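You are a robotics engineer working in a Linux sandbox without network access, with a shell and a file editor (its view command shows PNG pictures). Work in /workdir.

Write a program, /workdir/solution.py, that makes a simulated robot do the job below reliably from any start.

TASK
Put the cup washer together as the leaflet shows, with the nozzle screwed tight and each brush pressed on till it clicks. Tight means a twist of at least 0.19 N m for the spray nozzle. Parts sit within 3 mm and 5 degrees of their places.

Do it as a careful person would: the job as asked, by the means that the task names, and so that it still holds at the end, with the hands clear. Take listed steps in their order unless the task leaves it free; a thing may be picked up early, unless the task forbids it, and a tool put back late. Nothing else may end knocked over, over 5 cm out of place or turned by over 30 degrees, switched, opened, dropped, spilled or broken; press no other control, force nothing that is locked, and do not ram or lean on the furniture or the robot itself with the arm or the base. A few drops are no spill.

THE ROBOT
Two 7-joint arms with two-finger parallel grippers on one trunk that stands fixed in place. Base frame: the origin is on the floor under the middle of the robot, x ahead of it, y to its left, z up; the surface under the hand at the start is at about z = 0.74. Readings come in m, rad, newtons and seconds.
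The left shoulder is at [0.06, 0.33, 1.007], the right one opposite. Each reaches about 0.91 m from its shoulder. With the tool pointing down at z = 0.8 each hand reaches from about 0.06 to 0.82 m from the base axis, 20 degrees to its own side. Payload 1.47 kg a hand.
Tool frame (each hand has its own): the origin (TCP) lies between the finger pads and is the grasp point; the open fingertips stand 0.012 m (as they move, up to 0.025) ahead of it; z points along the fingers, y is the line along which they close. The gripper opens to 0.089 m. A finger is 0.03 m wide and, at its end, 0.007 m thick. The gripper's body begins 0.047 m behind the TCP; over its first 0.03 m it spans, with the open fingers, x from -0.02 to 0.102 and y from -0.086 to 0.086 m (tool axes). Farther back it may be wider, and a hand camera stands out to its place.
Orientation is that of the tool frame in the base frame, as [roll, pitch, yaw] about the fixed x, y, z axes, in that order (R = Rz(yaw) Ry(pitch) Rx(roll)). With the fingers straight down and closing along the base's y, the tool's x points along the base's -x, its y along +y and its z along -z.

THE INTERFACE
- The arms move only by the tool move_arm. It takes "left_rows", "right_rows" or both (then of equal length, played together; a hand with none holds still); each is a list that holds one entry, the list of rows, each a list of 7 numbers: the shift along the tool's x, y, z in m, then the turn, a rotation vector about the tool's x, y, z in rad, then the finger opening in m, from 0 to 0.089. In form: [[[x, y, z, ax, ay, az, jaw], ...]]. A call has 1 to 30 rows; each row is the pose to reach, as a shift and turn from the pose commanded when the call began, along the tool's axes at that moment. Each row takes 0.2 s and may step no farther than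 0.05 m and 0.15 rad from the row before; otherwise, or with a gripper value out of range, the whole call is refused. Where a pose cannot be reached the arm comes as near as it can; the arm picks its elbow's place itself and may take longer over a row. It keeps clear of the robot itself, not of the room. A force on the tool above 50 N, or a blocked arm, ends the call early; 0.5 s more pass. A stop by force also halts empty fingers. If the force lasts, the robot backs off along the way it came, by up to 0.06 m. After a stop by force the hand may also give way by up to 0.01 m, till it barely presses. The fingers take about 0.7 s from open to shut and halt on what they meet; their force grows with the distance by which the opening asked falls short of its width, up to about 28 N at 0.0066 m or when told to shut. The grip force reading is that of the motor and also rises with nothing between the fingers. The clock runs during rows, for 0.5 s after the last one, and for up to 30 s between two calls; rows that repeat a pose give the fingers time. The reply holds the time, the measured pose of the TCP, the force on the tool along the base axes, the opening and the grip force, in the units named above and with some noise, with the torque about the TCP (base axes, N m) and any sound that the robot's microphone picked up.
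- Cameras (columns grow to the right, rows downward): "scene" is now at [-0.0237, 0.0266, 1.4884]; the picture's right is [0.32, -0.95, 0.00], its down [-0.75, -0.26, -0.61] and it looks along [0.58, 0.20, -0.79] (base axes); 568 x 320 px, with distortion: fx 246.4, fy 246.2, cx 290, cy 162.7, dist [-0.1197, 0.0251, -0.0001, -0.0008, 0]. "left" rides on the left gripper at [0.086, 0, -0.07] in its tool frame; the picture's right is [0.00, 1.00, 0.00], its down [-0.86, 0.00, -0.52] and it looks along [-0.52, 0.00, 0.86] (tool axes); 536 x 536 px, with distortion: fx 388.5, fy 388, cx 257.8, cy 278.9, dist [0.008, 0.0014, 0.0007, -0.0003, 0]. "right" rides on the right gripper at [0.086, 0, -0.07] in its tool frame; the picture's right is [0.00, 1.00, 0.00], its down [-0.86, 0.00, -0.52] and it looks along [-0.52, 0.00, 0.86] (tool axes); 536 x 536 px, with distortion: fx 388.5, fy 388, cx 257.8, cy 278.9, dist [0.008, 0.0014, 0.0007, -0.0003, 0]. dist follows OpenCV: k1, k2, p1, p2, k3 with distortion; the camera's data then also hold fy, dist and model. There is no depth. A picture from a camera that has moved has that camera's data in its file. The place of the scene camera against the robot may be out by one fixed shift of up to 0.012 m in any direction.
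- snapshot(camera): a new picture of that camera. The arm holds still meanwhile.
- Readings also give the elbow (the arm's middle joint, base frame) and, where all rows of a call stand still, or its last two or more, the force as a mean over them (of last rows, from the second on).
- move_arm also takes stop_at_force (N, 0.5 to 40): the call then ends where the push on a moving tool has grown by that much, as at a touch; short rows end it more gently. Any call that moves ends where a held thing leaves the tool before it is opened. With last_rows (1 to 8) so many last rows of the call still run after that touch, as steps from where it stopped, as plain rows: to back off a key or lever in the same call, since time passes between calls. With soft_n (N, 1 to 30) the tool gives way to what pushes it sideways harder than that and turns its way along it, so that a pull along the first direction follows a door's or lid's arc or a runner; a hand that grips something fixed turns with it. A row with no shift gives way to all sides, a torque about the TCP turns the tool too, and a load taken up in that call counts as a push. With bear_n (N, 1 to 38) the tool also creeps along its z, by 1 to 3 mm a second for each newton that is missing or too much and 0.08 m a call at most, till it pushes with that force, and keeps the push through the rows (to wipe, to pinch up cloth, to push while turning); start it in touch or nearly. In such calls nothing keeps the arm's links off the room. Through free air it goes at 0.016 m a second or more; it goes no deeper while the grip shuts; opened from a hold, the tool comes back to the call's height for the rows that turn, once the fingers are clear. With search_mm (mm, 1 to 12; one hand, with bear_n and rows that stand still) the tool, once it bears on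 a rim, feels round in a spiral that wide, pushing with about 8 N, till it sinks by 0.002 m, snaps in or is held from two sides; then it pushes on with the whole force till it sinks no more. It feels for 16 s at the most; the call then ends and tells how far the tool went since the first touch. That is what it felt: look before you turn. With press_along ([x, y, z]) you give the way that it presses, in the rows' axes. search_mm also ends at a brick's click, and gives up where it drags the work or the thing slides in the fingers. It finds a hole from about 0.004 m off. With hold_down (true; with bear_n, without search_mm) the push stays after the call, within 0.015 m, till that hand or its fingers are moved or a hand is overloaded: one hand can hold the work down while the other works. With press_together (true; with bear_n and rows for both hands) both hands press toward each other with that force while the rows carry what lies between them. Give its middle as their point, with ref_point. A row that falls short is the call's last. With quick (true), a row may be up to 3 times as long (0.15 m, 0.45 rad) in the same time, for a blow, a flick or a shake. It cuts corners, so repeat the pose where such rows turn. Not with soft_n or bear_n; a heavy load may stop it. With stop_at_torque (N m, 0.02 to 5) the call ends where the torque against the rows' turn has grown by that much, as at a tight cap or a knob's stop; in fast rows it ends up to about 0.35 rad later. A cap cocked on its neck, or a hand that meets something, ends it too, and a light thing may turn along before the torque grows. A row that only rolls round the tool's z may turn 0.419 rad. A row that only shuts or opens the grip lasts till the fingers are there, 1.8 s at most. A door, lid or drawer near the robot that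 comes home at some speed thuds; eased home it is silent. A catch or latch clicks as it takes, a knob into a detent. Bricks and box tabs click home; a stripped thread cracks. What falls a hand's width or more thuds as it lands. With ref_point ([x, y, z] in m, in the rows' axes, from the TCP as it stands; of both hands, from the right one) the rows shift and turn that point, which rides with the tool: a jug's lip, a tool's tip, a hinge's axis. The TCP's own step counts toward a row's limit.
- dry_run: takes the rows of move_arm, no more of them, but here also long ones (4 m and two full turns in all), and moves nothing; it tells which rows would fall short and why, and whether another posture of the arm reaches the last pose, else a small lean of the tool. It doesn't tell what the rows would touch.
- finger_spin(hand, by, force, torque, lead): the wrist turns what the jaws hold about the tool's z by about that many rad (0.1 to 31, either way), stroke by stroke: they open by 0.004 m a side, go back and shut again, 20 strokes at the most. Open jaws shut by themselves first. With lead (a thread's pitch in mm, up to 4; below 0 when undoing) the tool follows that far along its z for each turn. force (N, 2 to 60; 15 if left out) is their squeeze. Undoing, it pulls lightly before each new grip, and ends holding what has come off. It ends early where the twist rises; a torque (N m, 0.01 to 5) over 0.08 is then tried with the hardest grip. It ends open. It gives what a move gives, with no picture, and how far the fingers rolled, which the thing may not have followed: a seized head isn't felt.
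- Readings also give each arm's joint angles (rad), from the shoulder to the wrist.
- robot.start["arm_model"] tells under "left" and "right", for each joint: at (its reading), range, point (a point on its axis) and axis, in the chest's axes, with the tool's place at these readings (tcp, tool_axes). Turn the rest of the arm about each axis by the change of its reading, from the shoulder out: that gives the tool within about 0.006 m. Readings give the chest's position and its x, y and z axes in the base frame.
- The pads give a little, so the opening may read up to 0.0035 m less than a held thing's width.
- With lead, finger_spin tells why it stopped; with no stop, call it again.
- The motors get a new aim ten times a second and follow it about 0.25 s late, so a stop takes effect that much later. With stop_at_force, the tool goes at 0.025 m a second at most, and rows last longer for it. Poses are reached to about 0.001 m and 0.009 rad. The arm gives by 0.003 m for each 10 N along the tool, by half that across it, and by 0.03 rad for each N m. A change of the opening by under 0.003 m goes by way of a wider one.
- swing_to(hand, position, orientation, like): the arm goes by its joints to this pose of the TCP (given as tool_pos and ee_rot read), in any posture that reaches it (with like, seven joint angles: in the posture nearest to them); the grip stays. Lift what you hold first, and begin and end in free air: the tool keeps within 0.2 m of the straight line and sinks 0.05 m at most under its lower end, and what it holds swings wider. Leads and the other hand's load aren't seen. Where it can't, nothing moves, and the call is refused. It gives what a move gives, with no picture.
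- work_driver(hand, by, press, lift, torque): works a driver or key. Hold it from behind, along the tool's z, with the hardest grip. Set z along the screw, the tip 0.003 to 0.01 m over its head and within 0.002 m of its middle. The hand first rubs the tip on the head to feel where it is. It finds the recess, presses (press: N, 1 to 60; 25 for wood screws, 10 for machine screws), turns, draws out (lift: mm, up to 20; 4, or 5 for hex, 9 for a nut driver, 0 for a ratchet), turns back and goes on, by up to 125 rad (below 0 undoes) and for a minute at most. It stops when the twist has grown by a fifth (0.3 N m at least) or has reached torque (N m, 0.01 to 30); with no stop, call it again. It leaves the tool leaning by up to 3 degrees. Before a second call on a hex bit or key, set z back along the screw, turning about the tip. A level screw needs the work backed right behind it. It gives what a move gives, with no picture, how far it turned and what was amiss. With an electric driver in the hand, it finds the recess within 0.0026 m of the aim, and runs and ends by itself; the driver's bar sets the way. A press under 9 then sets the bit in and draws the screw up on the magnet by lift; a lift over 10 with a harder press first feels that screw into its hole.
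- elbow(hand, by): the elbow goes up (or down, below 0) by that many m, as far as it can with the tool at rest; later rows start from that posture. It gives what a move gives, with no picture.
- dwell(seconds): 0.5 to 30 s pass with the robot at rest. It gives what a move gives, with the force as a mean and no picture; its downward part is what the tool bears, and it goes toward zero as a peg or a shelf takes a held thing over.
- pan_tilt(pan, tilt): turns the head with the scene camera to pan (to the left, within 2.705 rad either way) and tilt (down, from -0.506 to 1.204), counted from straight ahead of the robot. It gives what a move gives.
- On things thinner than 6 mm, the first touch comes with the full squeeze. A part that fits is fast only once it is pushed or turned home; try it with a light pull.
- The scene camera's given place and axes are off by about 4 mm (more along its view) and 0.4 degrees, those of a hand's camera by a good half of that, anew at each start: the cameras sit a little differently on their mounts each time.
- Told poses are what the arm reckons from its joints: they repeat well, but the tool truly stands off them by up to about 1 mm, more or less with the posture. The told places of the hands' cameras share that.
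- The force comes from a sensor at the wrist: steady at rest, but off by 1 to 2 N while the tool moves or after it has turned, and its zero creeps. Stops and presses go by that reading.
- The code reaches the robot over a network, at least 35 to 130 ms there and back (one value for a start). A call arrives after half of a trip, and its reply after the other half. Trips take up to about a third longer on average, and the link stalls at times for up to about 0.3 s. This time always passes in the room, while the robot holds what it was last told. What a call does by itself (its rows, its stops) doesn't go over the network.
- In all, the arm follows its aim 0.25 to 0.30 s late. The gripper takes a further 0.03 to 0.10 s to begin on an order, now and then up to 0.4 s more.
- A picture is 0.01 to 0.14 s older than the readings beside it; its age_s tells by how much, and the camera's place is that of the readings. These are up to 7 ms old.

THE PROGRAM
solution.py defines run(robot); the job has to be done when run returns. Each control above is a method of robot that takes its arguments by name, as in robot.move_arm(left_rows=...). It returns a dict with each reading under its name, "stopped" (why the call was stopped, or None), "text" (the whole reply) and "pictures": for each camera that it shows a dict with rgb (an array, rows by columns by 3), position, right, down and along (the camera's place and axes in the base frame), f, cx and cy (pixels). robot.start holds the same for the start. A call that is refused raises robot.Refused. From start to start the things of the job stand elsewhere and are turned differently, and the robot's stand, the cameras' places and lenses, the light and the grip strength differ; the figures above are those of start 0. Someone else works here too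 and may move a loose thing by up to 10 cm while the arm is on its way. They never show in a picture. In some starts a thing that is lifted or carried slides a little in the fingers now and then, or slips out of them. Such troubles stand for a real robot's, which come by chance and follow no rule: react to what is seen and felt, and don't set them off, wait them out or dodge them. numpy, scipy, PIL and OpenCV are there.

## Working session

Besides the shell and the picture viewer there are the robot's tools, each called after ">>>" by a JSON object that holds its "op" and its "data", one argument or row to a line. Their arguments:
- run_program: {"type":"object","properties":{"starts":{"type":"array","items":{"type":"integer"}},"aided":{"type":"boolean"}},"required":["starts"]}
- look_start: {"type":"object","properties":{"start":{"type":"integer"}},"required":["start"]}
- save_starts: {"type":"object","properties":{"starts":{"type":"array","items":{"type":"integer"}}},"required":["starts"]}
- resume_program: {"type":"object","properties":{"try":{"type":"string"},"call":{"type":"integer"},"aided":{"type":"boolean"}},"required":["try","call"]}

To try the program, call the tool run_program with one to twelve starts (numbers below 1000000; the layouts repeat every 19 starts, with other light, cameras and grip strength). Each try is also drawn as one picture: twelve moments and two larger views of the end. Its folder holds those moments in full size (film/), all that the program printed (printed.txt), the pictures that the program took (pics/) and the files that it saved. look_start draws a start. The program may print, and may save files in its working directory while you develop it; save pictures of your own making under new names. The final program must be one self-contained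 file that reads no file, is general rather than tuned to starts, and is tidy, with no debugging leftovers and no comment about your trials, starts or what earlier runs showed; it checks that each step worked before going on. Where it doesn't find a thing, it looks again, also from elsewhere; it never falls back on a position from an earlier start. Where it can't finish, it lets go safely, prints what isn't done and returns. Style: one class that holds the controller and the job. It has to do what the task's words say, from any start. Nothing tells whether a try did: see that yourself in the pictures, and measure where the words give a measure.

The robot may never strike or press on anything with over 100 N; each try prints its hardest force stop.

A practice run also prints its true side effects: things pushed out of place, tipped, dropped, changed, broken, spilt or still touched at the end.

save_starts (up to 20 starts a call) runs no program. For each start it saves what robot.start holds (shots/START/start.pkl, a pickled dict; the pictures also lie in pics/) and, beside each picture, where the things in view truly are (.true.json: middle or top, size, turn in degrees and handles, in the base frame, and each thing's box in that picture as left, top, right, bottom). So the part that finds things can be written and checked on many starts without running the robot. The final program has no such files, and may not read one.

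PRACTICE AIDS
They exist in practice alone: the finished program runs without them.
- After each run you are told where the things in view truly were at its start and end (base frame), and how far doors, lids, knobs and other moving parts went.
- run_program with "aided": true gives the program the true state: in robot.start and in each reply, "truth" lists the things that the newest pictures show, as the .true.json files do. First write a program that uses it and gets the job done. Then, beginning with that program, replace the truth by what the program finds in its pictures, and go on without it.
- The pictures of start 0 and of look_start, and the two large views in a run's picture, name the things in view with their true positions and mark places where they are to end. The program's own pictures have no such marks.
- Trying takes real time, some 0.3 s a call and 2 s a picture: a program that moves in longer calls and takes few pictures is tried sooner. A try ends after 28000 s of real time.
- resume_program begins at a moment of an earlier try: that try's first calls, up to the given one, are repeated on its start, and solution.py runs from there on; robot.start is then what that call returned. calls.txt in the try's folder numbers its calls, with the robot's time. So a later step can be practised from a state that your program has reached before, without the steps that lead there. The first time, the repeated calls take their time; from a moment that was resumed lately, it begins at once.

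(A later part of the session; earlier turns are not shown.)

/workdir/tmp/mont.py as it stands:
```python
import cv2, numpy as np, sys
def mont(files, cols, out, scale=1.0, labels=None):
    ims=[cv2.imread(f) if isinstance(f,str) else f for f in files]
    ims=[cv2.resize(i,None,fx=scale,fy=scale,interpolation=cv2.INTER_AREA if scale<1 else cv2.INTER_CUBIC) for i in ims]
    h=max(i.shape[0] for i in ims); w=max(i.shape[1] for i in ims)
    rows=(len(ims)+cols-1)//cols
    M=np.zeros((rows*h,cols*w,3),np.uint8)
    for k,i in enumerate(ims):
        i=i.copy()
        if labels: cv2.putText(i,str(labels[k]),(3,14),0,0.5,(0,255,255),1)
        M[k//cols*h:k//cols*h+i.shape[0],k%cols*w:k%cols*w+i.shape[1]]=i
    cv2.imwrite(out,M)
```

View /workdir/tmp/a.png

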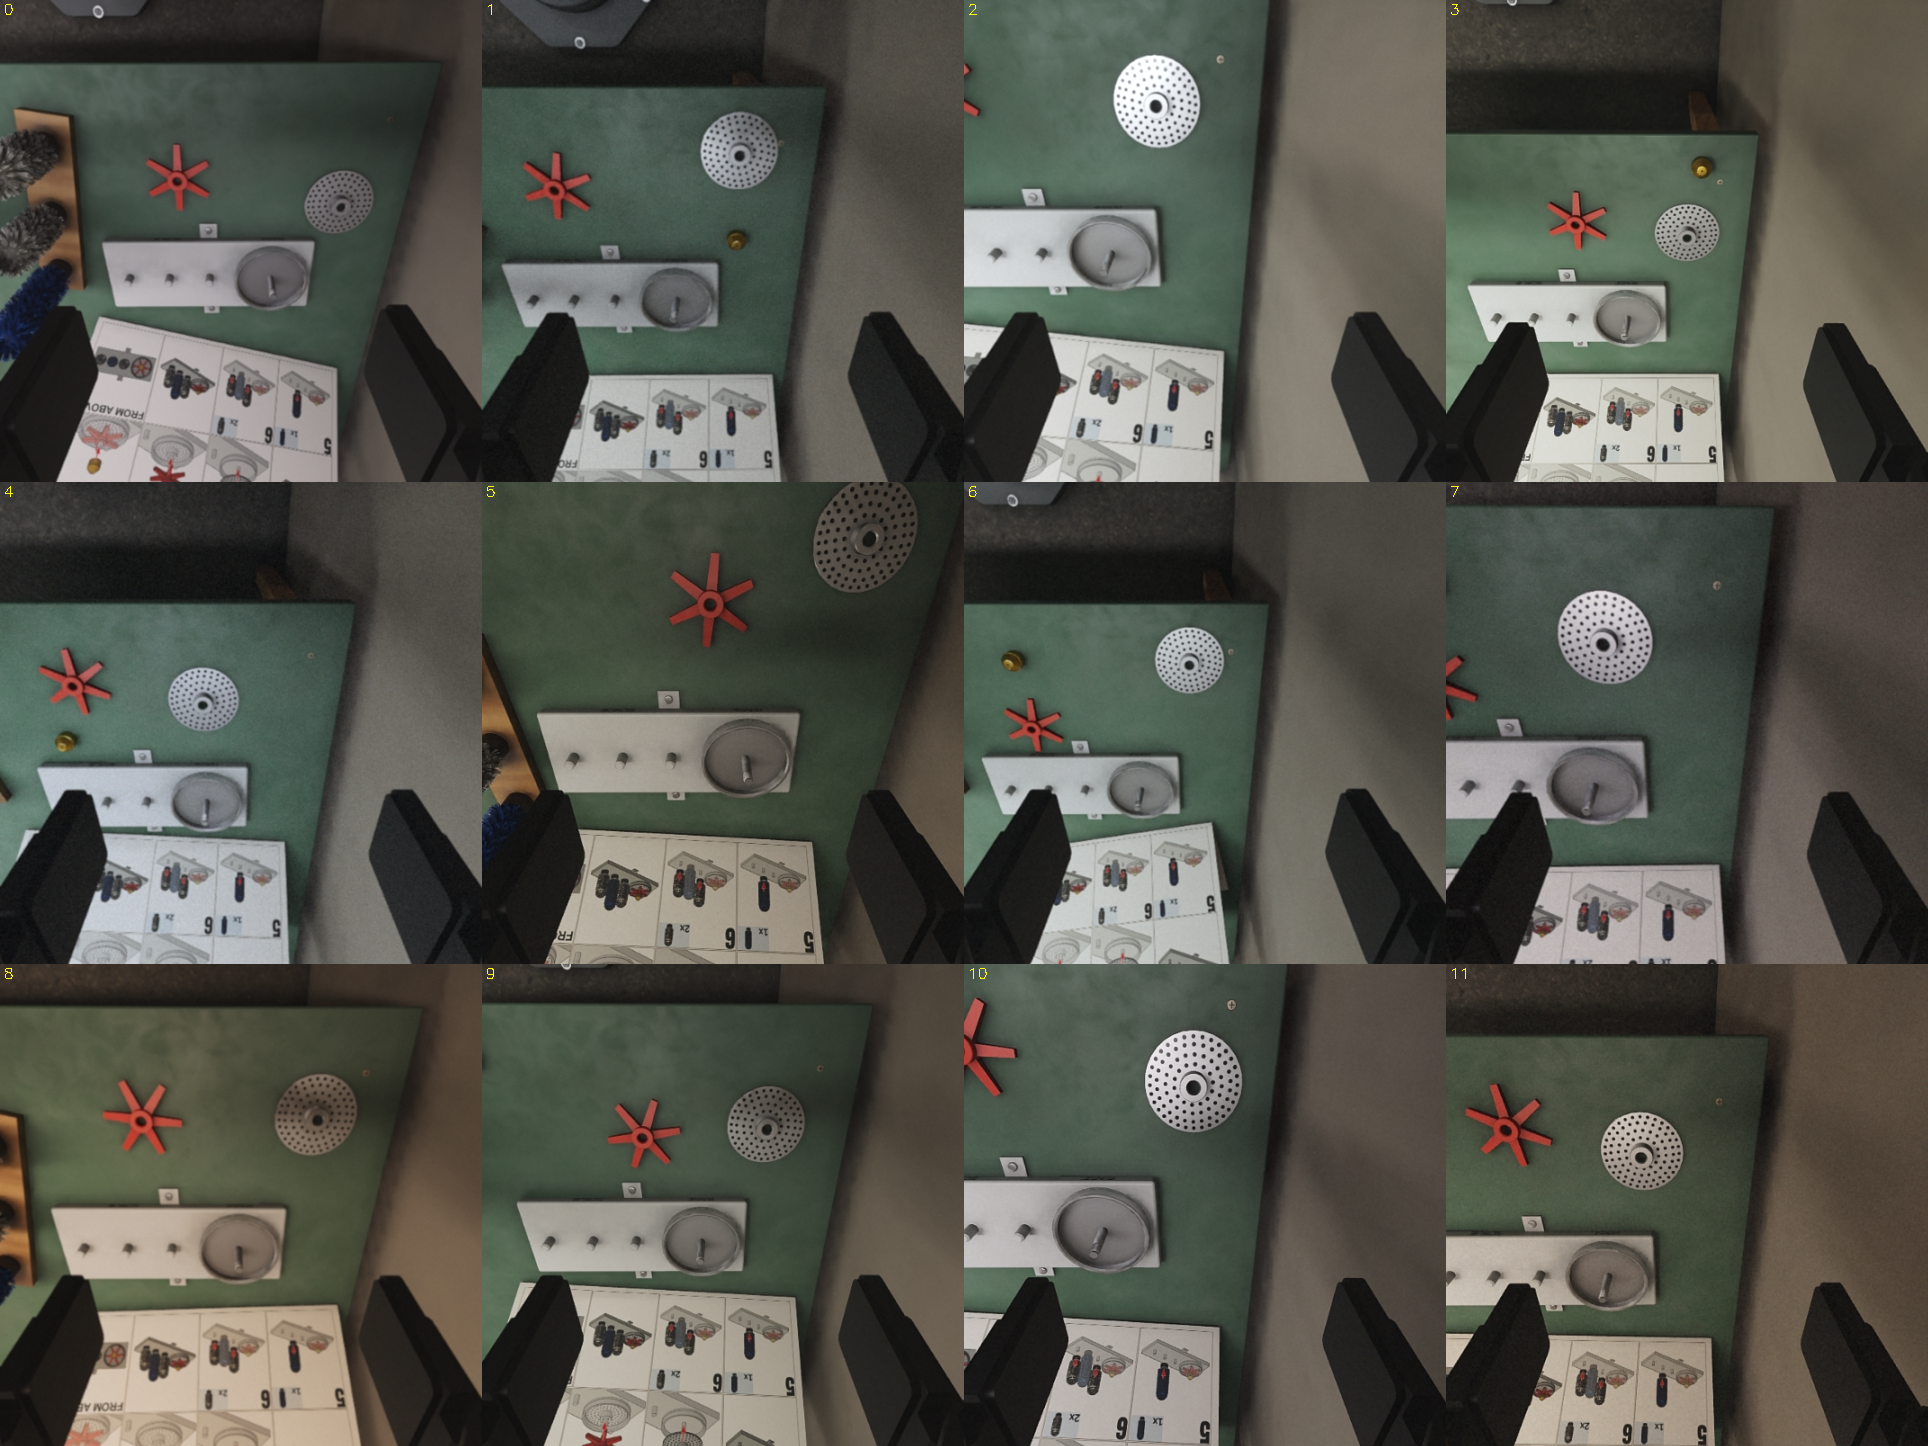

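View /workdir/tmp/b.png

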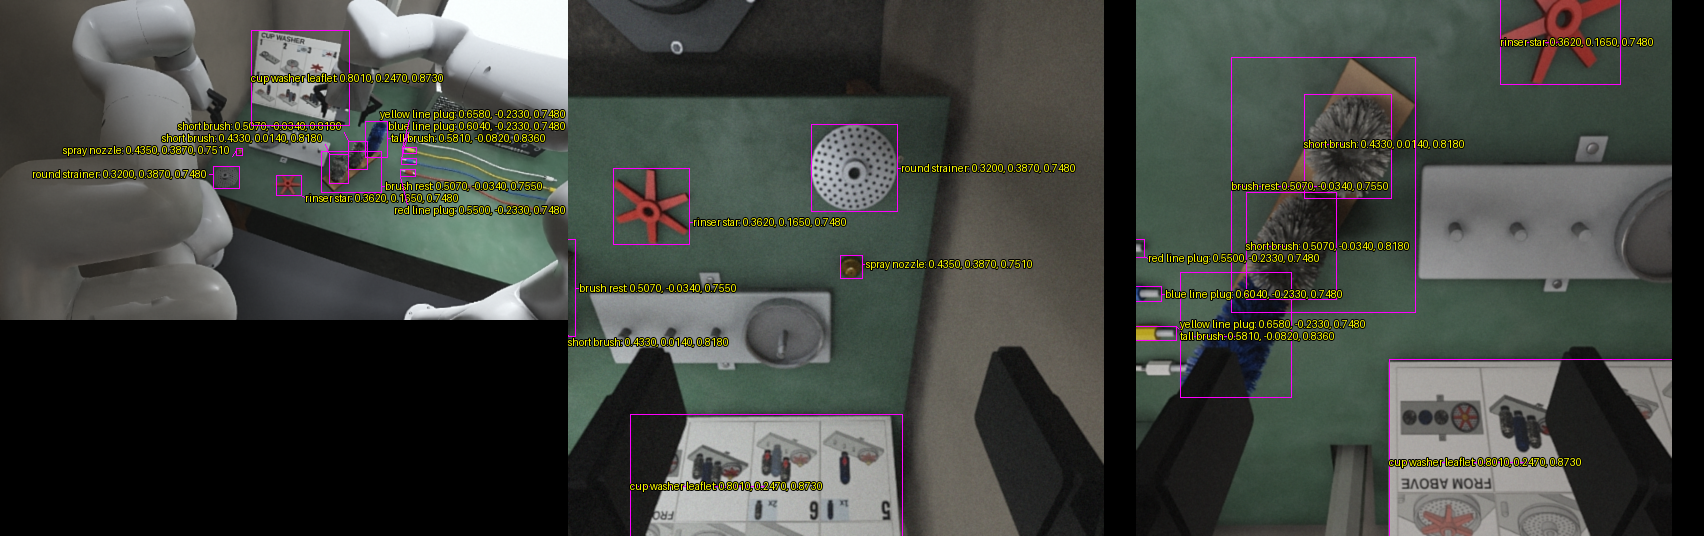

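```bash
cd /workdir; cat > tmp/base.py <<'E'
import numpy as np, cv2, pickle
from scipy.spatial.transform import Rotation as Rot
DOWN=np.diag([-1.,1,-1])
def Rz(a): return Rot.from_euler('z',a).as_matrix()
def Ry(a): return Rot.from_euler('y',a).as_matrix()
def Rx(a): return Rot.from_euler('x',a).as_matrix()
rad=np.radians
CAM=np.array([0.086,0,-0.07]); 
class B:
    def __init__(s,robot):
        s.r=robot; s.last=robot.start; s.jaw={h:min(0.089,robot.start[h+'_gripper_width']) for h in('left','right')}; s.n=0
    def pose(s,h):
        return np.array(s.last[h+'_tool_pos']),Rot.from_euler('xyz',s.last[h+'_ee_rot']).as_matrix()
    def call(s,name,**k):
        s.last=getattr(s.r,name)(**k); return s.last
    def go(s,h,p=None,R=None,jaw=None,step=0.04,astep=0.13,hold=1,**k):
        p0,R0=s.pose(h)
        p=p0 if p is None else np.array(p,float); R=R0 if R is None else R
        if jaw is not None: s.jaw[h]=jaw
        d=R0.T@(p-p0); w=Rot.from_matrix(R0.T@R).as_rotvec()
        n=int(max(1,np.ceil(np.linalg.norm(d)/step),np.ceil(np.linalg.norm(w)/astep)))
        if n+hold>30:
            s.go(h,(p+p0)/2,R0@Rot.from_rotvec(w/2).as_matrix(),None,step,astep,0,**k)
            return s.go(h,p,R,None,step,astep,hold,**k)
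        rows=[[*(d*t),*(w*t),s.jaw[h]] for t in list(np.arange(1,n+1)/n)+[1]*hold]
        rows=[[float(x) for x in r] for r in rows]
        o=s.call('move_arm',**{h+'_rows':[rows]},**k)
        q,Q=s.pose(h)
        print('go',h,np.round(p,4),'->',q,'aerr',round(np.linalg.norm(Rot.from_matrix(Q.T@R).as_rotvec()),3),'F',o[h+'_force'],'T',o[h+'_torque'],'w',o[h+'_gripper_width'],'g',o[h+'_grip_force'],'J',o[h+'_joint angles'],o['stopped'],list(o['pictures']))
        return o
    def snap(s,c):
        o=s.r.snapshot(camera=c); return o['pictures'][c]
    def truth(s,name):
        return [t for t in s.r.start['truth'] if t['name']==name]
E
cat tmp/base.py > solution.py; cat >> solution.py <<'E'
def run(robot):
    b=B(robot)
    print(robot.start.get('truth'))
    o=b.go('right',[0.42,-0.2,1.08],DOWN)
    print(o['text'])
    for y in (0.25,):
        b.go('left',[0.55,y,1.02],Ry(rad(-20))@DOWN); b.snap('left')
    for y in (0.35,0.25,0.15):
        b.go('left',[0.72,y,1.03],Ry(rad(-20))@DOWN); b.snap('left')
    for y in (0.15,0.25,0.35):
        b.go('left',[0.67,y,0.93],Ry(rad(-20))@DOWN); b.snap('left')
    o=robot.snapshot(camera='scene'); print(o['text'], o.keys())
E
```

```text
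(no output)
```

>>> {"op": "run_program", "data": {
  "starts": [1],
  "aided": true
}}

```text
start 1: the program ran to its end; ended at 16 s after 16 calls; force stops 0; side effects: none; picture: runs/003_start1/film.png
truly, at the start (base frame, m): round strainer middle [0.32, 0.387, 0.748], turned -104.0 degrees; rinser star middle [0.362, 0.165, 0.748], turned 48.0 degrees; spray nozzle middle [0.435, 0.387, 0.751], turned 95.0 degrees; short brush middle [0.433, 0.014, 0.818], turned 57.0 degrees; tall brush middle [0.581, -0.082, 0.836], turned 57.0 degrees; short brush middle [0.507, -0.034, 0.818], turned 57.0 degrees; brush rest middle [0.507, -0.034, 0.755], turned -123.0 degrees; red line plug middle [0.55, -0.233, 0.748], turned -18.0 degrees; blue line plug middle [0.604, -0.233, 0.748], turned -18.0 degrees; cup washer leaflet middle [0.801, 0.247, 0.873], turned -90.0 degrees; yellow line plug middle [0.658, -0.233, 0.748], turned -18.0 degrees
truly, at the end (base frame, m): round strainer middle [0.32, 0.387, 0.748], turned -104.0 degrees; rinser star middle [0.362, 0.165, 0.748], turned 48.0 degrees; short brush middle [0.433, 0.014, 0.818], turned 57.0 degrees; tall brush middle [0.581, -0.082, 0.836], turned 57.0 degrees; short brush middle [0.507, -0.034, 0.818], turned 57.0 degrees; cup washer leaflet middle [0.801, 0.247, 0.873], turned -90.0 degrees; red line plug middle [0.55, -0.233, 0.748], turned -18.0 degrees; brush rest middle [0.507, -0.034, 0.755], turned -123.0 degrees; blue line plug middle [0.604, -0.233, 0.748], turned -18.0 degrees; yellow line plug middle [0.658, -0.233, 0.748], turned -18.0 degrees; white line plug middle [0.712, -0.233, 0.748], turned -18.0 degrees
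'foot_top_z': [0.74, 1.005]}, {'name': 'yellow line plug', 'centre': [0.658, -0.233, 0.748], 'size': [0.016, 0.016, 0.053], 'yaw': -18.0, 'tilt': 90, 'foot_top_z': [0.74, 0.756]}]
go right [ 0.42 -0.2   1.08] -> [ 0.4192 -0.2     1.0805] aerr 0.003 F [0.0, 0.0, 0.0] T [0.0, 0.01, 0.0] w 0.0888 g 0.1 J [0.445, -0.326, -0.082, 2.046, -0.024, 1.422, -2.77] None []
time_s: 2.3
left_tool_pos: [0.2925, 0.3592, 1.0813]
left_ee_rot: [3.138, 0.002, 3.133]
left_force: [-0.3, -0.1, -0.5]
left_torque: [0.02, -0.04, 0.01]
left_gripper_width: 0.0888
left_grip_force: 0.0
left_joint angles: [-0.906, -0.972, 0.424, 2.361, 0.347, 1.698, 2.524]
left_elbow: [-0.0559, 0.147, 1.212]
right_tool_pos: [0.4192, -0.2, 1.0805]
right_ee_rot: [3.14, -0.002, -3.141]
right_force: [0.0, 0.0, 0.0]
right_torque: [0.0, 0.01, 0.0]
right_gripper_width: 0.0888
right_grip_force: 0.1
right_joint angles: [0.445, -0.326, -0.082, 2.046, -0.024, 1.422, -2.77]
right_elbow: [0.022, -0.3532, 1.3009]
right joints allow a turn about the tool's z of: [6.283, -0.349]
chest position: [-0.0001, -0.0, 1.007]
chest axes: [[1.0, -0.0001, 0.0], [0.0001, 1.0, 0.0], [0.0, 0.0, 1.0]]
head pan, tilt: [0.326, 0.977]
go left [0.55 0.25 1.02] -> [0.5498 0.2501 1.0203] aerr 0.004 F [-0.4, 0.2, 0.4] T [-0.03, -0.03, 0.0] w 0.0888 g 0.1 J [-1.196, -0.583, 1.18, 2.154, 0.663, 0.949, 2.838] None []
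go left [0.72 0.35 1.03] -> [0.7202 0.3506 1.0299] aerr 0.002 F [-0.2, -0.3, -0.3] T [0.05, -0.05, 0.03] w 0.0888 g 0.1 J [-2.368, -0.646, 1.998, 1.456, 0.733, 1.094, 2.714] None []
go left [0.72 0.25 1.03] -> [0.7201 0.2489 1.0299] aerr 0.002 F [-0.3, 0.0, 0.1] T [0.01, -0.04, 0.0] w 0.0888 g 0.1 J [-2.204, -0.675, 1.984, 1.433, 0.703, 1.089, 2.894] None []
go left [0.72 0.15 1.03] -> [0.7196 0.1514 1.0305] aerr 0.002 F [-0.2, 0.2, 0.1] T [-0.02, -0.03, -0.01] w 0.0888 g 0.1 J [-2.122, -0.764, 1.983, 1.306, 0.717, 1.145, 3.061] None []
go left [0.67 0.15 0.93] -> [0.6706 0.1495 0.9297] aerr 0.002 F [-0.3, -0.2, -0.4] T [0.04, -0.06, 0.01] w 0.0888 g 0.0 J [-1.894, -0.733, 1.97, 1.731, 0.785, 0.84, 2.981] None []
go left [0.67 0.25 0.93] -> [0.6695 0.2498 0.9298] aerr 0.002 F [-0.1, -0.1, 0.0] T [0.02, -0.02, 0.01] w 0.0888 g 0.0 J [-1.993, -0.642, 1.953, 1.843, 0.798, 0.794, 2.78] None []
go left [0.67 0.35 0.93] -> [0.6701 0.35   0.9301] aerr 0.003 F [-0.3, 0.0, -0.5] T [0.0, -0.07, 0.01] w 0.0888 g 0.0 J [-2.176, -0.602, 1.97, 1.861, 0.826, 0.801, 2.58] None []
taken dict_keys(['stopped', 'text', 'taken', 'truth', 'pictures'])
```

```bash
cd /workdir; ls runs/003_start1 runs/003_start1/pics; cat runs/003_start1/calls.txt | cut -c1-200; python3 - <<'E'
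import sys,glob; sys.path.insert(0,'tmp')
from mont import *
f=sorted(glob.glob('runs/003_start1/pics/*left.png'))[1:]
mont([cv2.imread(x)[::-1,::-1] for x in f[1:7]],3,'tmp/a.png',1.2)
E
```

```text
runs/003_start1:
calls.txt
film
film.png
pics
printed.txt
solution.py

runs/003_start1/pics:
000_left.json
000_left.png
000_right.json
000_right.png
000_scene.json
000_scene.png
003_left.json
003_left.png
006_left.json
006_left.png
008_left.json
008_left.png
010_left.json
010_left.png
013_left.json
013_left.png
015_left.json
015_left.png
017_left.json
017_left.png
018_scene.json
018_scene.png
1 2.3 s move_arm
2 4.9 s move_arm
3 5.0 s snapshot
4 6.8 s move_arm
5 6.9 s snapshot
6 8.4 s move_arm
7 8.5 s snapshot
8 10.7 s move_arm
9 10.8 s snapshot
10 13.1 s move_arm
11 13.2 s snapshot
12 14.6 s move_arm
13 14.7 s snapshot
14 16.2 s move_arm
15 16.3 s snapshot
16 16.4 s snapshot
```

View /workdir/tmp/a.png

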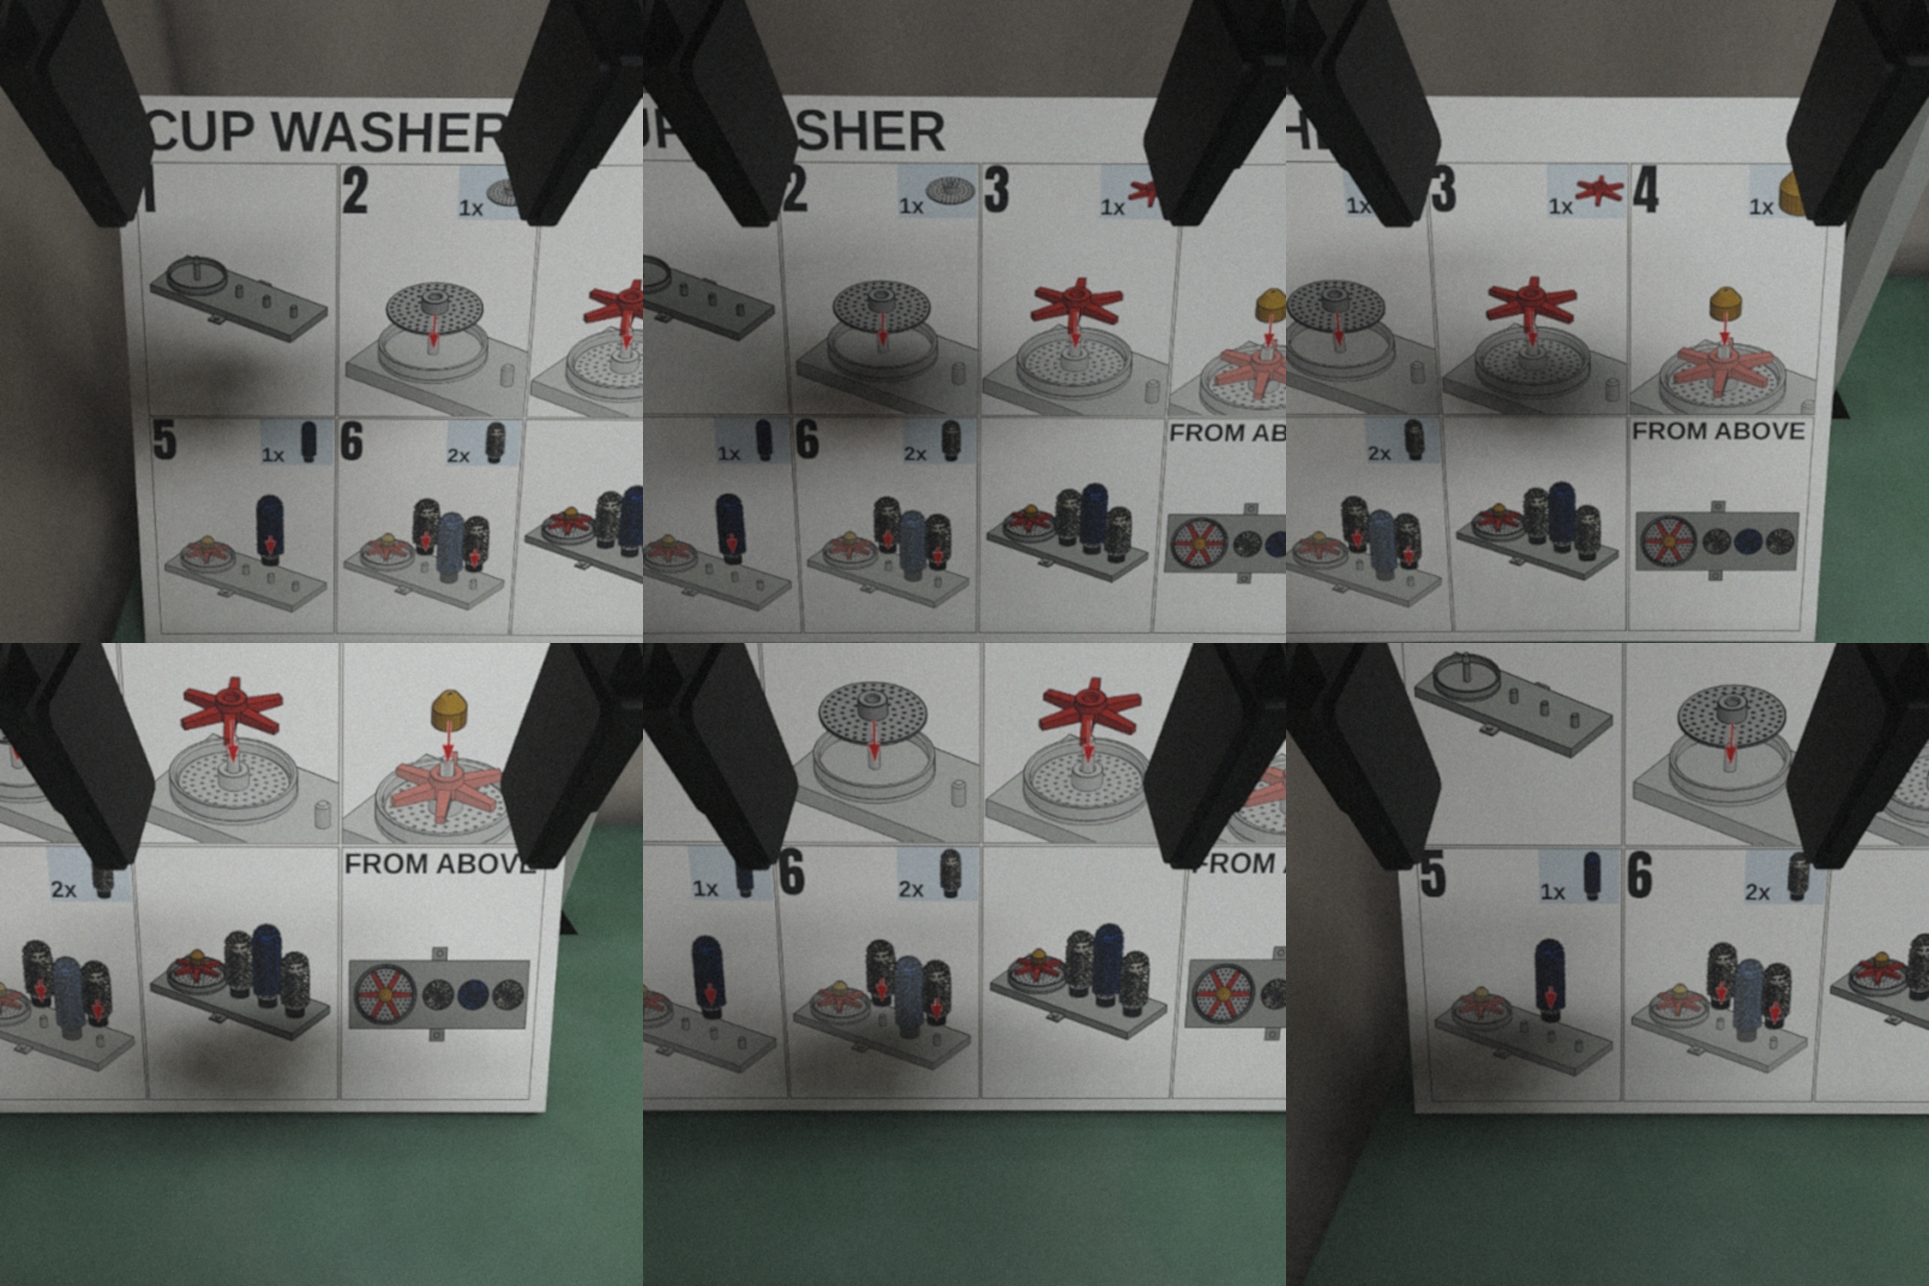

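```bash
cd /workdir; cat >> tmp/base.py <<'E'
    def view(s,h,target,dist,pitch=0,yaw=0,roll=0):
        R=Rz(rad(yaw))@Ry(rad(-pitch))@DOWN
        al=R@np.array([-0.517,0,0.856]); dn=R@np.array([-0.856,0,-0.517])
        d=al*np.cos(rad(10))-dn*np.sin(rad(10))
        c=np.array(target)-d*dist
        s.go(h,c-R@CAM,R); return s.snap(h)
E
cat tmp/base.py > solution.py; cat >> solution.py <<'E'
def run(robot):
    b=B(robot)
    o=b.go('right',[0.42,-0.3,1.08],DOWN)
    up=lambda: b.go('left',[*b.pose('left')[0][:2],1.0])
    for t in ([0.35,0.40,0.75],[0.40,0.24,0.75],[0.49,0.32,0.76],[0.49,0.19,0.76]):
        b.go('left',[t[0],t[1],1.0],DOWN)
        for pitch,dist in ((-20,0.22),(0,0.2),(30,0.18)):
            if t[0]<0.45: tt=np.array(b.truth('round strainer' if t[1]>0.3 else 'rinser star')[0]['centre'])
            else: tt=t
            b.view('left',tt,dist,pitch)
        up()
    b.view('left',[0.435,0.387,0.751],0.16,0)
    b.view('left',[0.435,0.387,0.751],0.16,30)
    up()
    b.go('left',[0.3,0.35,1.05],DOWN)
    b.view('right',[0.507,-0.034,0.81],0.33,35,60)
    b.view('right',[0.507,-0.034,0.80],0.25,50,60)
E
```

```text
(no output)
```

>>> {"op": "run_program", "data": {
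  "starts": [1],
  "aided": true
}}

```text
start 1: the program ran to its end; ended at 49 s after 43 calls; force stops 0; side effects: none; picture: runs/004_start1/film.png
truly, at the start (base frame, m): round strainer middle [0.32, 0.387, 0.748], turned -104.0 degrees; rinser star middle [0.362, 0.165, 0.748], turned 48.0 degrees; spray nozzle middle [0.435, 0.387, 0.751], turned 95.0 degrees; short brush middle [0.433, 0.014, 0.818], turned 57.0 degrees; tall brush middle [0.581, -0.082, 0.836], turned 57.0 degrees; short brush middle [0.507, -0.034, 0.818], turned 57.0 degrees; brush rest middle [0.507, -0.034, 0.755], turned -123.0 degrees; red line plug middle [0.55, -0.233, 0.748], turned -18.0 degrees; blue line plug middle [0.604, -0.233, 0.748], turned -18.0 degrees; cup washer leaflet middle [0.801, 0.247, 0.873], turned -90.0 degrees; yellow line plug middle [0.658, -0.233, 0.748], turned -18.0 degrees
truly, at the end (base frame, m): round strainer middle [0.32, 0.387, 0.748], turned -104.0 degrees; rinser star middle [0.362, 0.165, 0.748], turned 48.0 degrees; spray nozzle middle [0.435, 0.387, 0.751], turned 95.0 degrees; short brush middle [0.433, 0.014, 0.818], turned 57.0 degrees; tall brush middle [0.581, -0.082, 0.836], turned 57.0 degrees; short brush middle [0.507, -0.034, 0.818], turned 57.0 degrees; brush rest middle [0.507, -0.034, 0.755], turned -123.0 degrees; yellow line plug middle [0.658, -0.233, 0.748], turned -18.0 degrees; white line plug middle [0.712, -0.233, 0.748], turned -18.0 degrees
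3, 0.0] w 0.0888 g 0.1 J [-1.679, -0.447, 1.63, 2.244, 0.557, 0.948, 2.752] None []
go left [0.4593 0.32   0.8553] -> [0.4587 0.3203 0.8546] aerr 0.008 F [-0.5, 0.1, -0.3] T [0.0, -0.06, 0.0] w 0.0888 g 0.0 J [-0.801, -0.295, 1.082, 2.754, 1.351, 0.093, 2.149] None []
go left [0.4587 0.3203 1.    ] -> [0.4593 0.3207 1.0007] aerr 0.002 F [-0.7, 0.4, -0.5] T [-0.03, -0.14, -0.02] w 0.0888 g 0.0 J [-0.803, -0.845, 0.759, 2.637, 0.881, 0.782, 2.536] None []
go left [0.49 0.19 1.  ] -> [0.4897 0.1899 1.    ] aerr 0.005 F [0.0, 0.3, -0.4] T [-0.04, 0.0, 0.02] w 0.0888 g 0.0 J [-1.302, -0.641, 1.314, 1.99, 0.63, 1.388, 2.958] None []
go left [0.5425 0.19   0.8848] -> [0.5433 0.1891 0.8848] aerr 0.004 F [-0.2, -0.7, -0.3] T [0.1, -0.02, -0.03] w 0.0888 g 0.0 J [-2.032, -0.892, 1.89, 1.578, 0.782, 1.658, 2.883] None []
go left [0.5039 0.19   0.8766] -> [0.5035 0.1907 0.8765] aerr 0.002 F [-0.3, 0.0, -0.1] T [0.02, -0.04, 0.0] w 0.0888 g 0.1 J [-1.489, -0.791, 1.599, 2.135, 0.883, 1.166, 2.819] None []
go left [0.4593 0.19   0.8553] -> [0.4597 0.1898 0.8555] aerr 0.004 F [-0.3, 0.1, 0.2] T [-0.01, -0.02, 0.0] w 0.0888 g 0.2 J [-0.932, -0.859, 1.524, 2.639, 1.468, 0.503, 2.574] None []
go left [0.4597 0.1898 1.    ] -> [0.4594 0.1899 1.0001] aerr 0.001 F [-0.4, -0.1, 0.1] T [0.01, -0.06, 0.01] w 0.0888 g 0.0 J [-0.775, -1.016, 1.016, 2.525, 0.986, 0.895, 2.815] None []
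go left [0.4633 0.387  0.8302] -> [0.4627 0.3866 0.8301] aerr 0.001 F [-0.1, -0.2, 0.0] T [0.04, -0.03, 0.0] w 0.0888 g 0.1 J [-1.772, -0.45, 1.63, 2.419, 0.644, 0.806, 2.527] None []
go left [0.4199 0.387  0.8338] -> [0.4197 0.3869 0.8341] aerr 0.006 F [-0.5, 0.1, 0.3] T [0.0, -0.05, 0.01] w 0.0888 g 0.0 J [-0.923, -0.351, 0.99, 2.82, 1.646, 0.23, 1.677] None []
go left [0.4197 0.3869 1.    ] -> [0.4193 0.3872 0.9993] aerr 0.002 F [-0.2, 0.4, 0.2] T [-0.04, -0.01, -0.02] w 0.0888 g 0.0 J [-0.908, -0.935, 0.613, 2.719, 0.899, 0.906, 2.304] None []
go left [0.3  0.35 1.05] -> [0.3001 0.3496 1.0507] aerr 0.002 F [-0.1, -0.2, 0.0] T [0.04, -0.03, 0.01] w 0.0888 g 0.1 J [-0.951, -1.021, 0.504, 2.442, 0.424, 1.651, 2.508] None []
go right [ 0.4253 -0.1755  0.9859] -> [ 0.4259 -0.1752  0.9852] aerr 0.006 F [1.2, 0.6, 1.1] T [-0.15, 0.23, 0.13] w 0.0888 g 0.1 J [1.632, -1.548, -1.1, 2.583, -1.204, 1.187, -3.06] None []
go right [ 0.4432 -0.1446  0.9017] -> [ 0.4432 -0.1451  0.9021] aerr 0.005 F [1.5, 0.6, 1.3] T [-0.19, 0.25, 0.18] w 0.0888 g 0.0 J [1.548, -1.52, -1.592, 2.693, -1.627, 0.642, -3.063] None []
```

```bash
cd /workdir; python3 - <<'E'
import sys,glob; sys.path.insert(0,'tmp')
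from mont import *
f=sorted(glob.glob('runs/004_start1/pics/*.png'))[3:]
print(f)
mont([cv2.imread(x)[::-1,::-1] for x in f],4,'tmp/a.png',0.93,[x[-13:] for x in f])
E
```

```text
['runs/004_start1/pics/005_left.png', 'runs/004_start1/pics/007_left.png', 'runs/004_start1/pics/009_left.png', 'runs/004_start1/pics/014_left.png', 'runs/004_start1/pics/016_left.png', 'runs/004_start1/pics/018_left.png', 'runs/004_start1/pics/023_left.png', 'runs/004_start1/pics/026_left.png', 'runs/004_start1/pics/028_left.png', 'runs/004_start1/pics/033_left.png', 'runs/004_start1/pics/035_left.png', 'runs/004_start1/pics/038_left.png', 'runs/004_start1/pics/041_left.png', 'runs/004_start1/pics/044_left.png', 'runs/004_start1/pics/049_right.png', 'runs/004_start1/pics/051_right.png']
```

View /workdir/tmp/a.png

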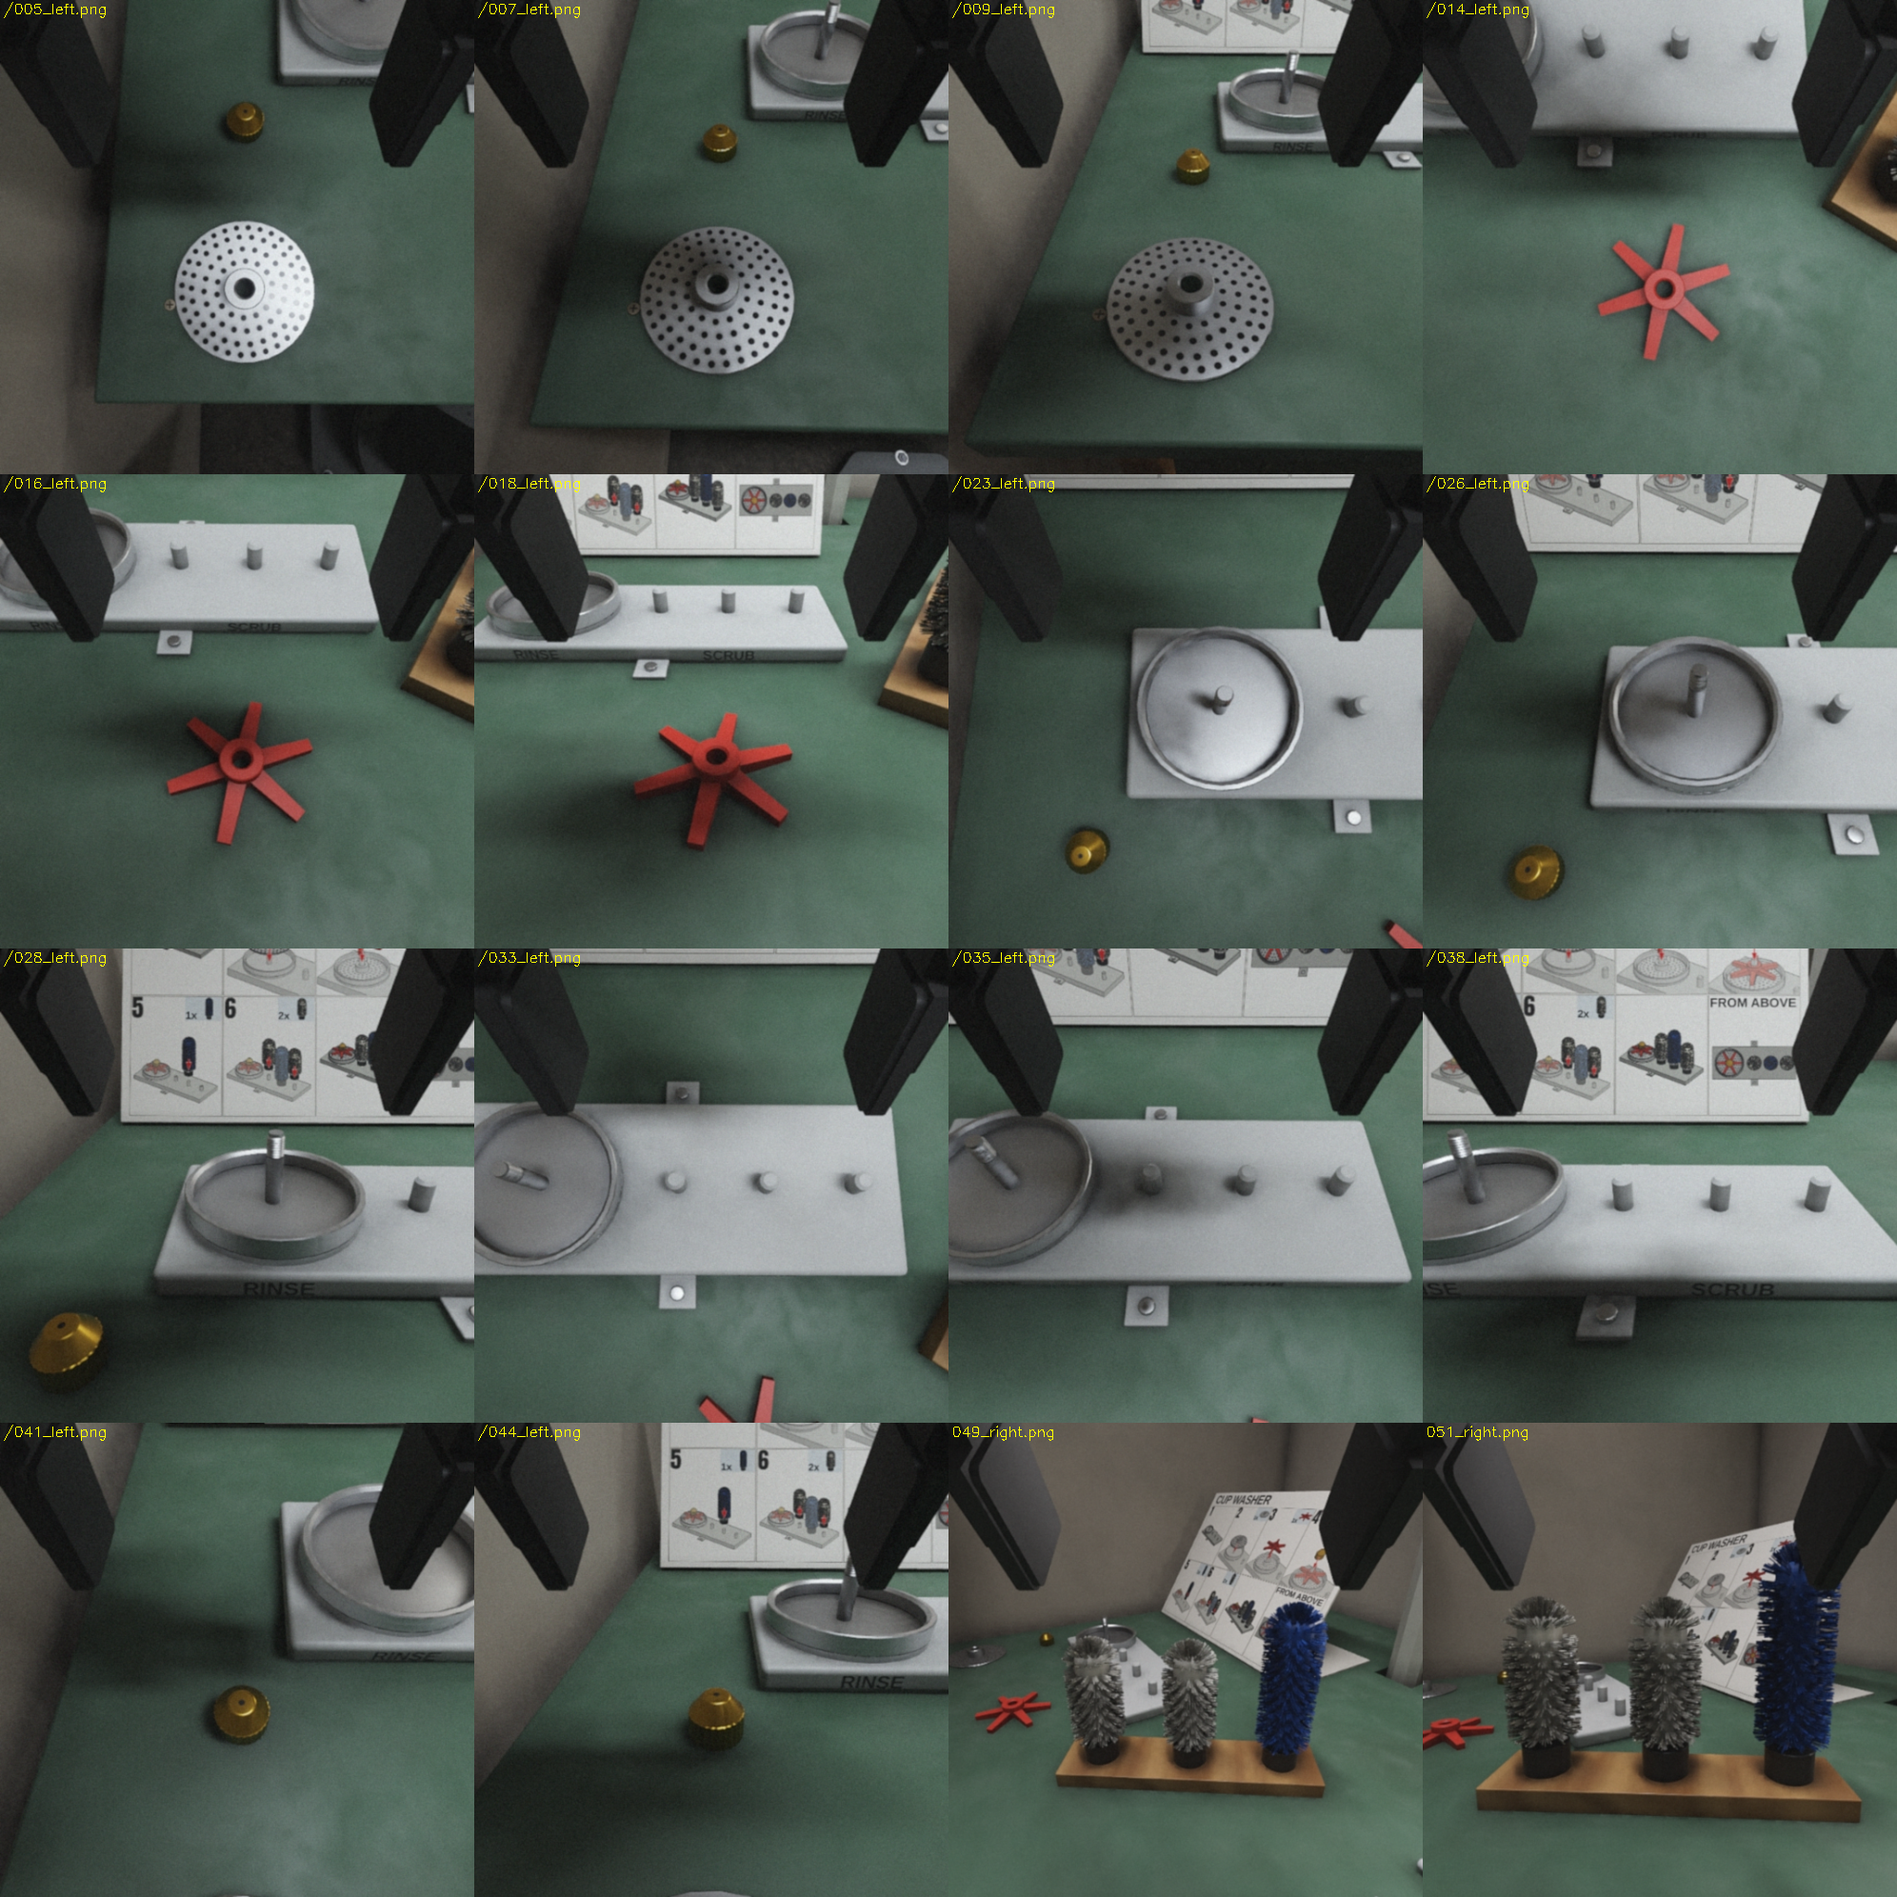

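```bash
cd /workdir; cat > tmp/cam.py <<'E'
import numpy as np, cv2, json
def load(f):
    d=json.load(open(f[:-4]+'.json')); d['rgb']=cv2.imread(f)[:,:,::-1].copy(); return d
class Cam:
    def __init__(s,d):
        if isinstance(d,str): d=load(d)
        s.d=d; s.rgb=d['rgb']; s.p=np.array(d['position'],float)
        R=np.array([d['right'],d['down'],d['along']],float); u,_,v=np.linalg.svd(R); s.R=u@v
        s.K=np.array([[d['f'],0,d['cx']],[0,d.get('fy',d['f']),d['cy']],[0,0,1]]); s.dist=np.array(d.get('dist',[0]*5),float)
    def proj(s,P):
        P=np.asarray(P,float); q=(P.reshape(-1,3)-s.p)@s.R.T
        uv=cv2.projectPoints(q,np.zeros(3),np.zeros(3),s.K,s.dist)[0]
        return uv.reshape(*P.shape[:-1],2)
    def ray(s,uv):
        uv=np.asarray(uv,float); n=cv2.undistortPoints(uv.reshape(-1,1,2),s.K,s.dist).reshape(-1,2)
        d=np.c_[n,np.ones(len(n))]@s.R; d/=np.linalg.norm(d,axis=1)[:,None]
        return d.reshape(*uv.shape[:-1],3)
    def hit(s,uv,z):
        d=s.ray(uv); return s.p+d*((z-s.p[2])/d[...,2])[...,None]
def tri(obs):
    A=np.zeros((3,3)); b=np.zeros(3)
    for c,uv in obs:
        d=c.ray(uv); M=np.eye(3)-np.outer(d,d); A+=M; b+=M@c.p
    P=np.linalg.solve(A,b); return P,[np.round(c.proj(P)-uv,1) for c,uv in obs]
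def circ(c,r,z,n=90):
    a=np.linspace(0,2*np.pi,n); return np.c_[c[0]+r*np.cos(a),c[1]+r*np.sin(a),np.full(n,z)]
def overlay(c,curves,centre,half,k=5,gamma=1.0):
    u,v=np.round(c.proj(centre)).astype(int); x0,y0=u-half,v-half
    M=np.array([[k,0,-x0*k],[0,k,-y0*k]],float)
    im=cv2.warpAffine(c.rgb[:,:,::-1].copy(),M,(2*half*k,2*half*k),flags=cv2.INTER_CUBIC)
    im=(255*(im/255.)**gamma).astype(np.uint8)
    for cv in curves:
        uv=(c.proj(cv)-[x0,y0])*k
        for p in uv: cv2.circle(im,(int(p[0]*16),int(p[1]*16)),12,(0,255,0),-1,cv2.LINE_AA,4)
    return im[::-1,::-1].copy()
def section(c,origin,ex,ey,w,h,res):
    xs=np.arange(-w/2,w/2,res); ys=np.arange(-h/2,h/2,res)
    P=np.array(origin)+xs[None,:,None]*np.array(ex)+ys[:,None,None]*np.array(ey)
    uv=c.proj(P).astype(np.float32)
    return cv2.remap(c.rgb[:,:,::-1].copy(),uv[...,0],uv[...,1],cv2.INTER_CUBIC)
def grid(im,res,x0,y0,sx=1,sy=1,step=0.005):
    im=im.copy()
    h,w=im.shape[:2]
    for i in range(w):
        a,b=x0+sx*res*(i-.5),x0+sx*res*(i+.5)
        if np.floor(a/step)!=np.floor(b/step):
            im[::4,i]=(0,255,255); v=round((a+b)/2/step)
            if v%2==0: cv2.putText(im,'%d'%round(v*step*1000),(i+1,10),0,0.35,(0,255,255),1)
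    for i in range(h):
        a,b=y0+sy*res*(i-.5),y0+sy*res*(i+.5)
        if np.floor(a/step)!=np.floor(b/step):
            im[i,::4]=(0,255,255); v=round((a+b)/2/step)
            if v%2==0: cv2.putText(im,'%d'%round(v*step*1000),(0,i-1),0,0.35,(0,255,255),1)
    return im
E
python3 - <<'E'
import sys,glob; sys.path.insert(0,'tmp')
from mont import *; from cam import *
C=lambda n: Cam(glob.glob(f'runs/004_start1/pics/{n:03d}_*.png')[0])
# plane sweep by overlaying views at height z
ims=[]
for z,ns in ((0.756,(23,26,28)),):
    for n in ns:
        c=C(n); res=0.00025
        im=section(c,[0.52,0.29,z],[0,-1,0],[-1,0,0],0.16,0.16,res)
        ims.append(grid(im,res,0.37,0.60,-1,-1,0.01))
    for n in (33,35,38):
        c=C(n); res=0.0003
        im=section(c,[0.52,0.15,z],[0,-1,0],[-1,0,0],0.192,0.192,res)
        ims.append(grid(im,res,0.246,0.616,-1,-1,0.01))
mont(ims,3,'tmp/a.png')
E
```

```text
(no output)
```

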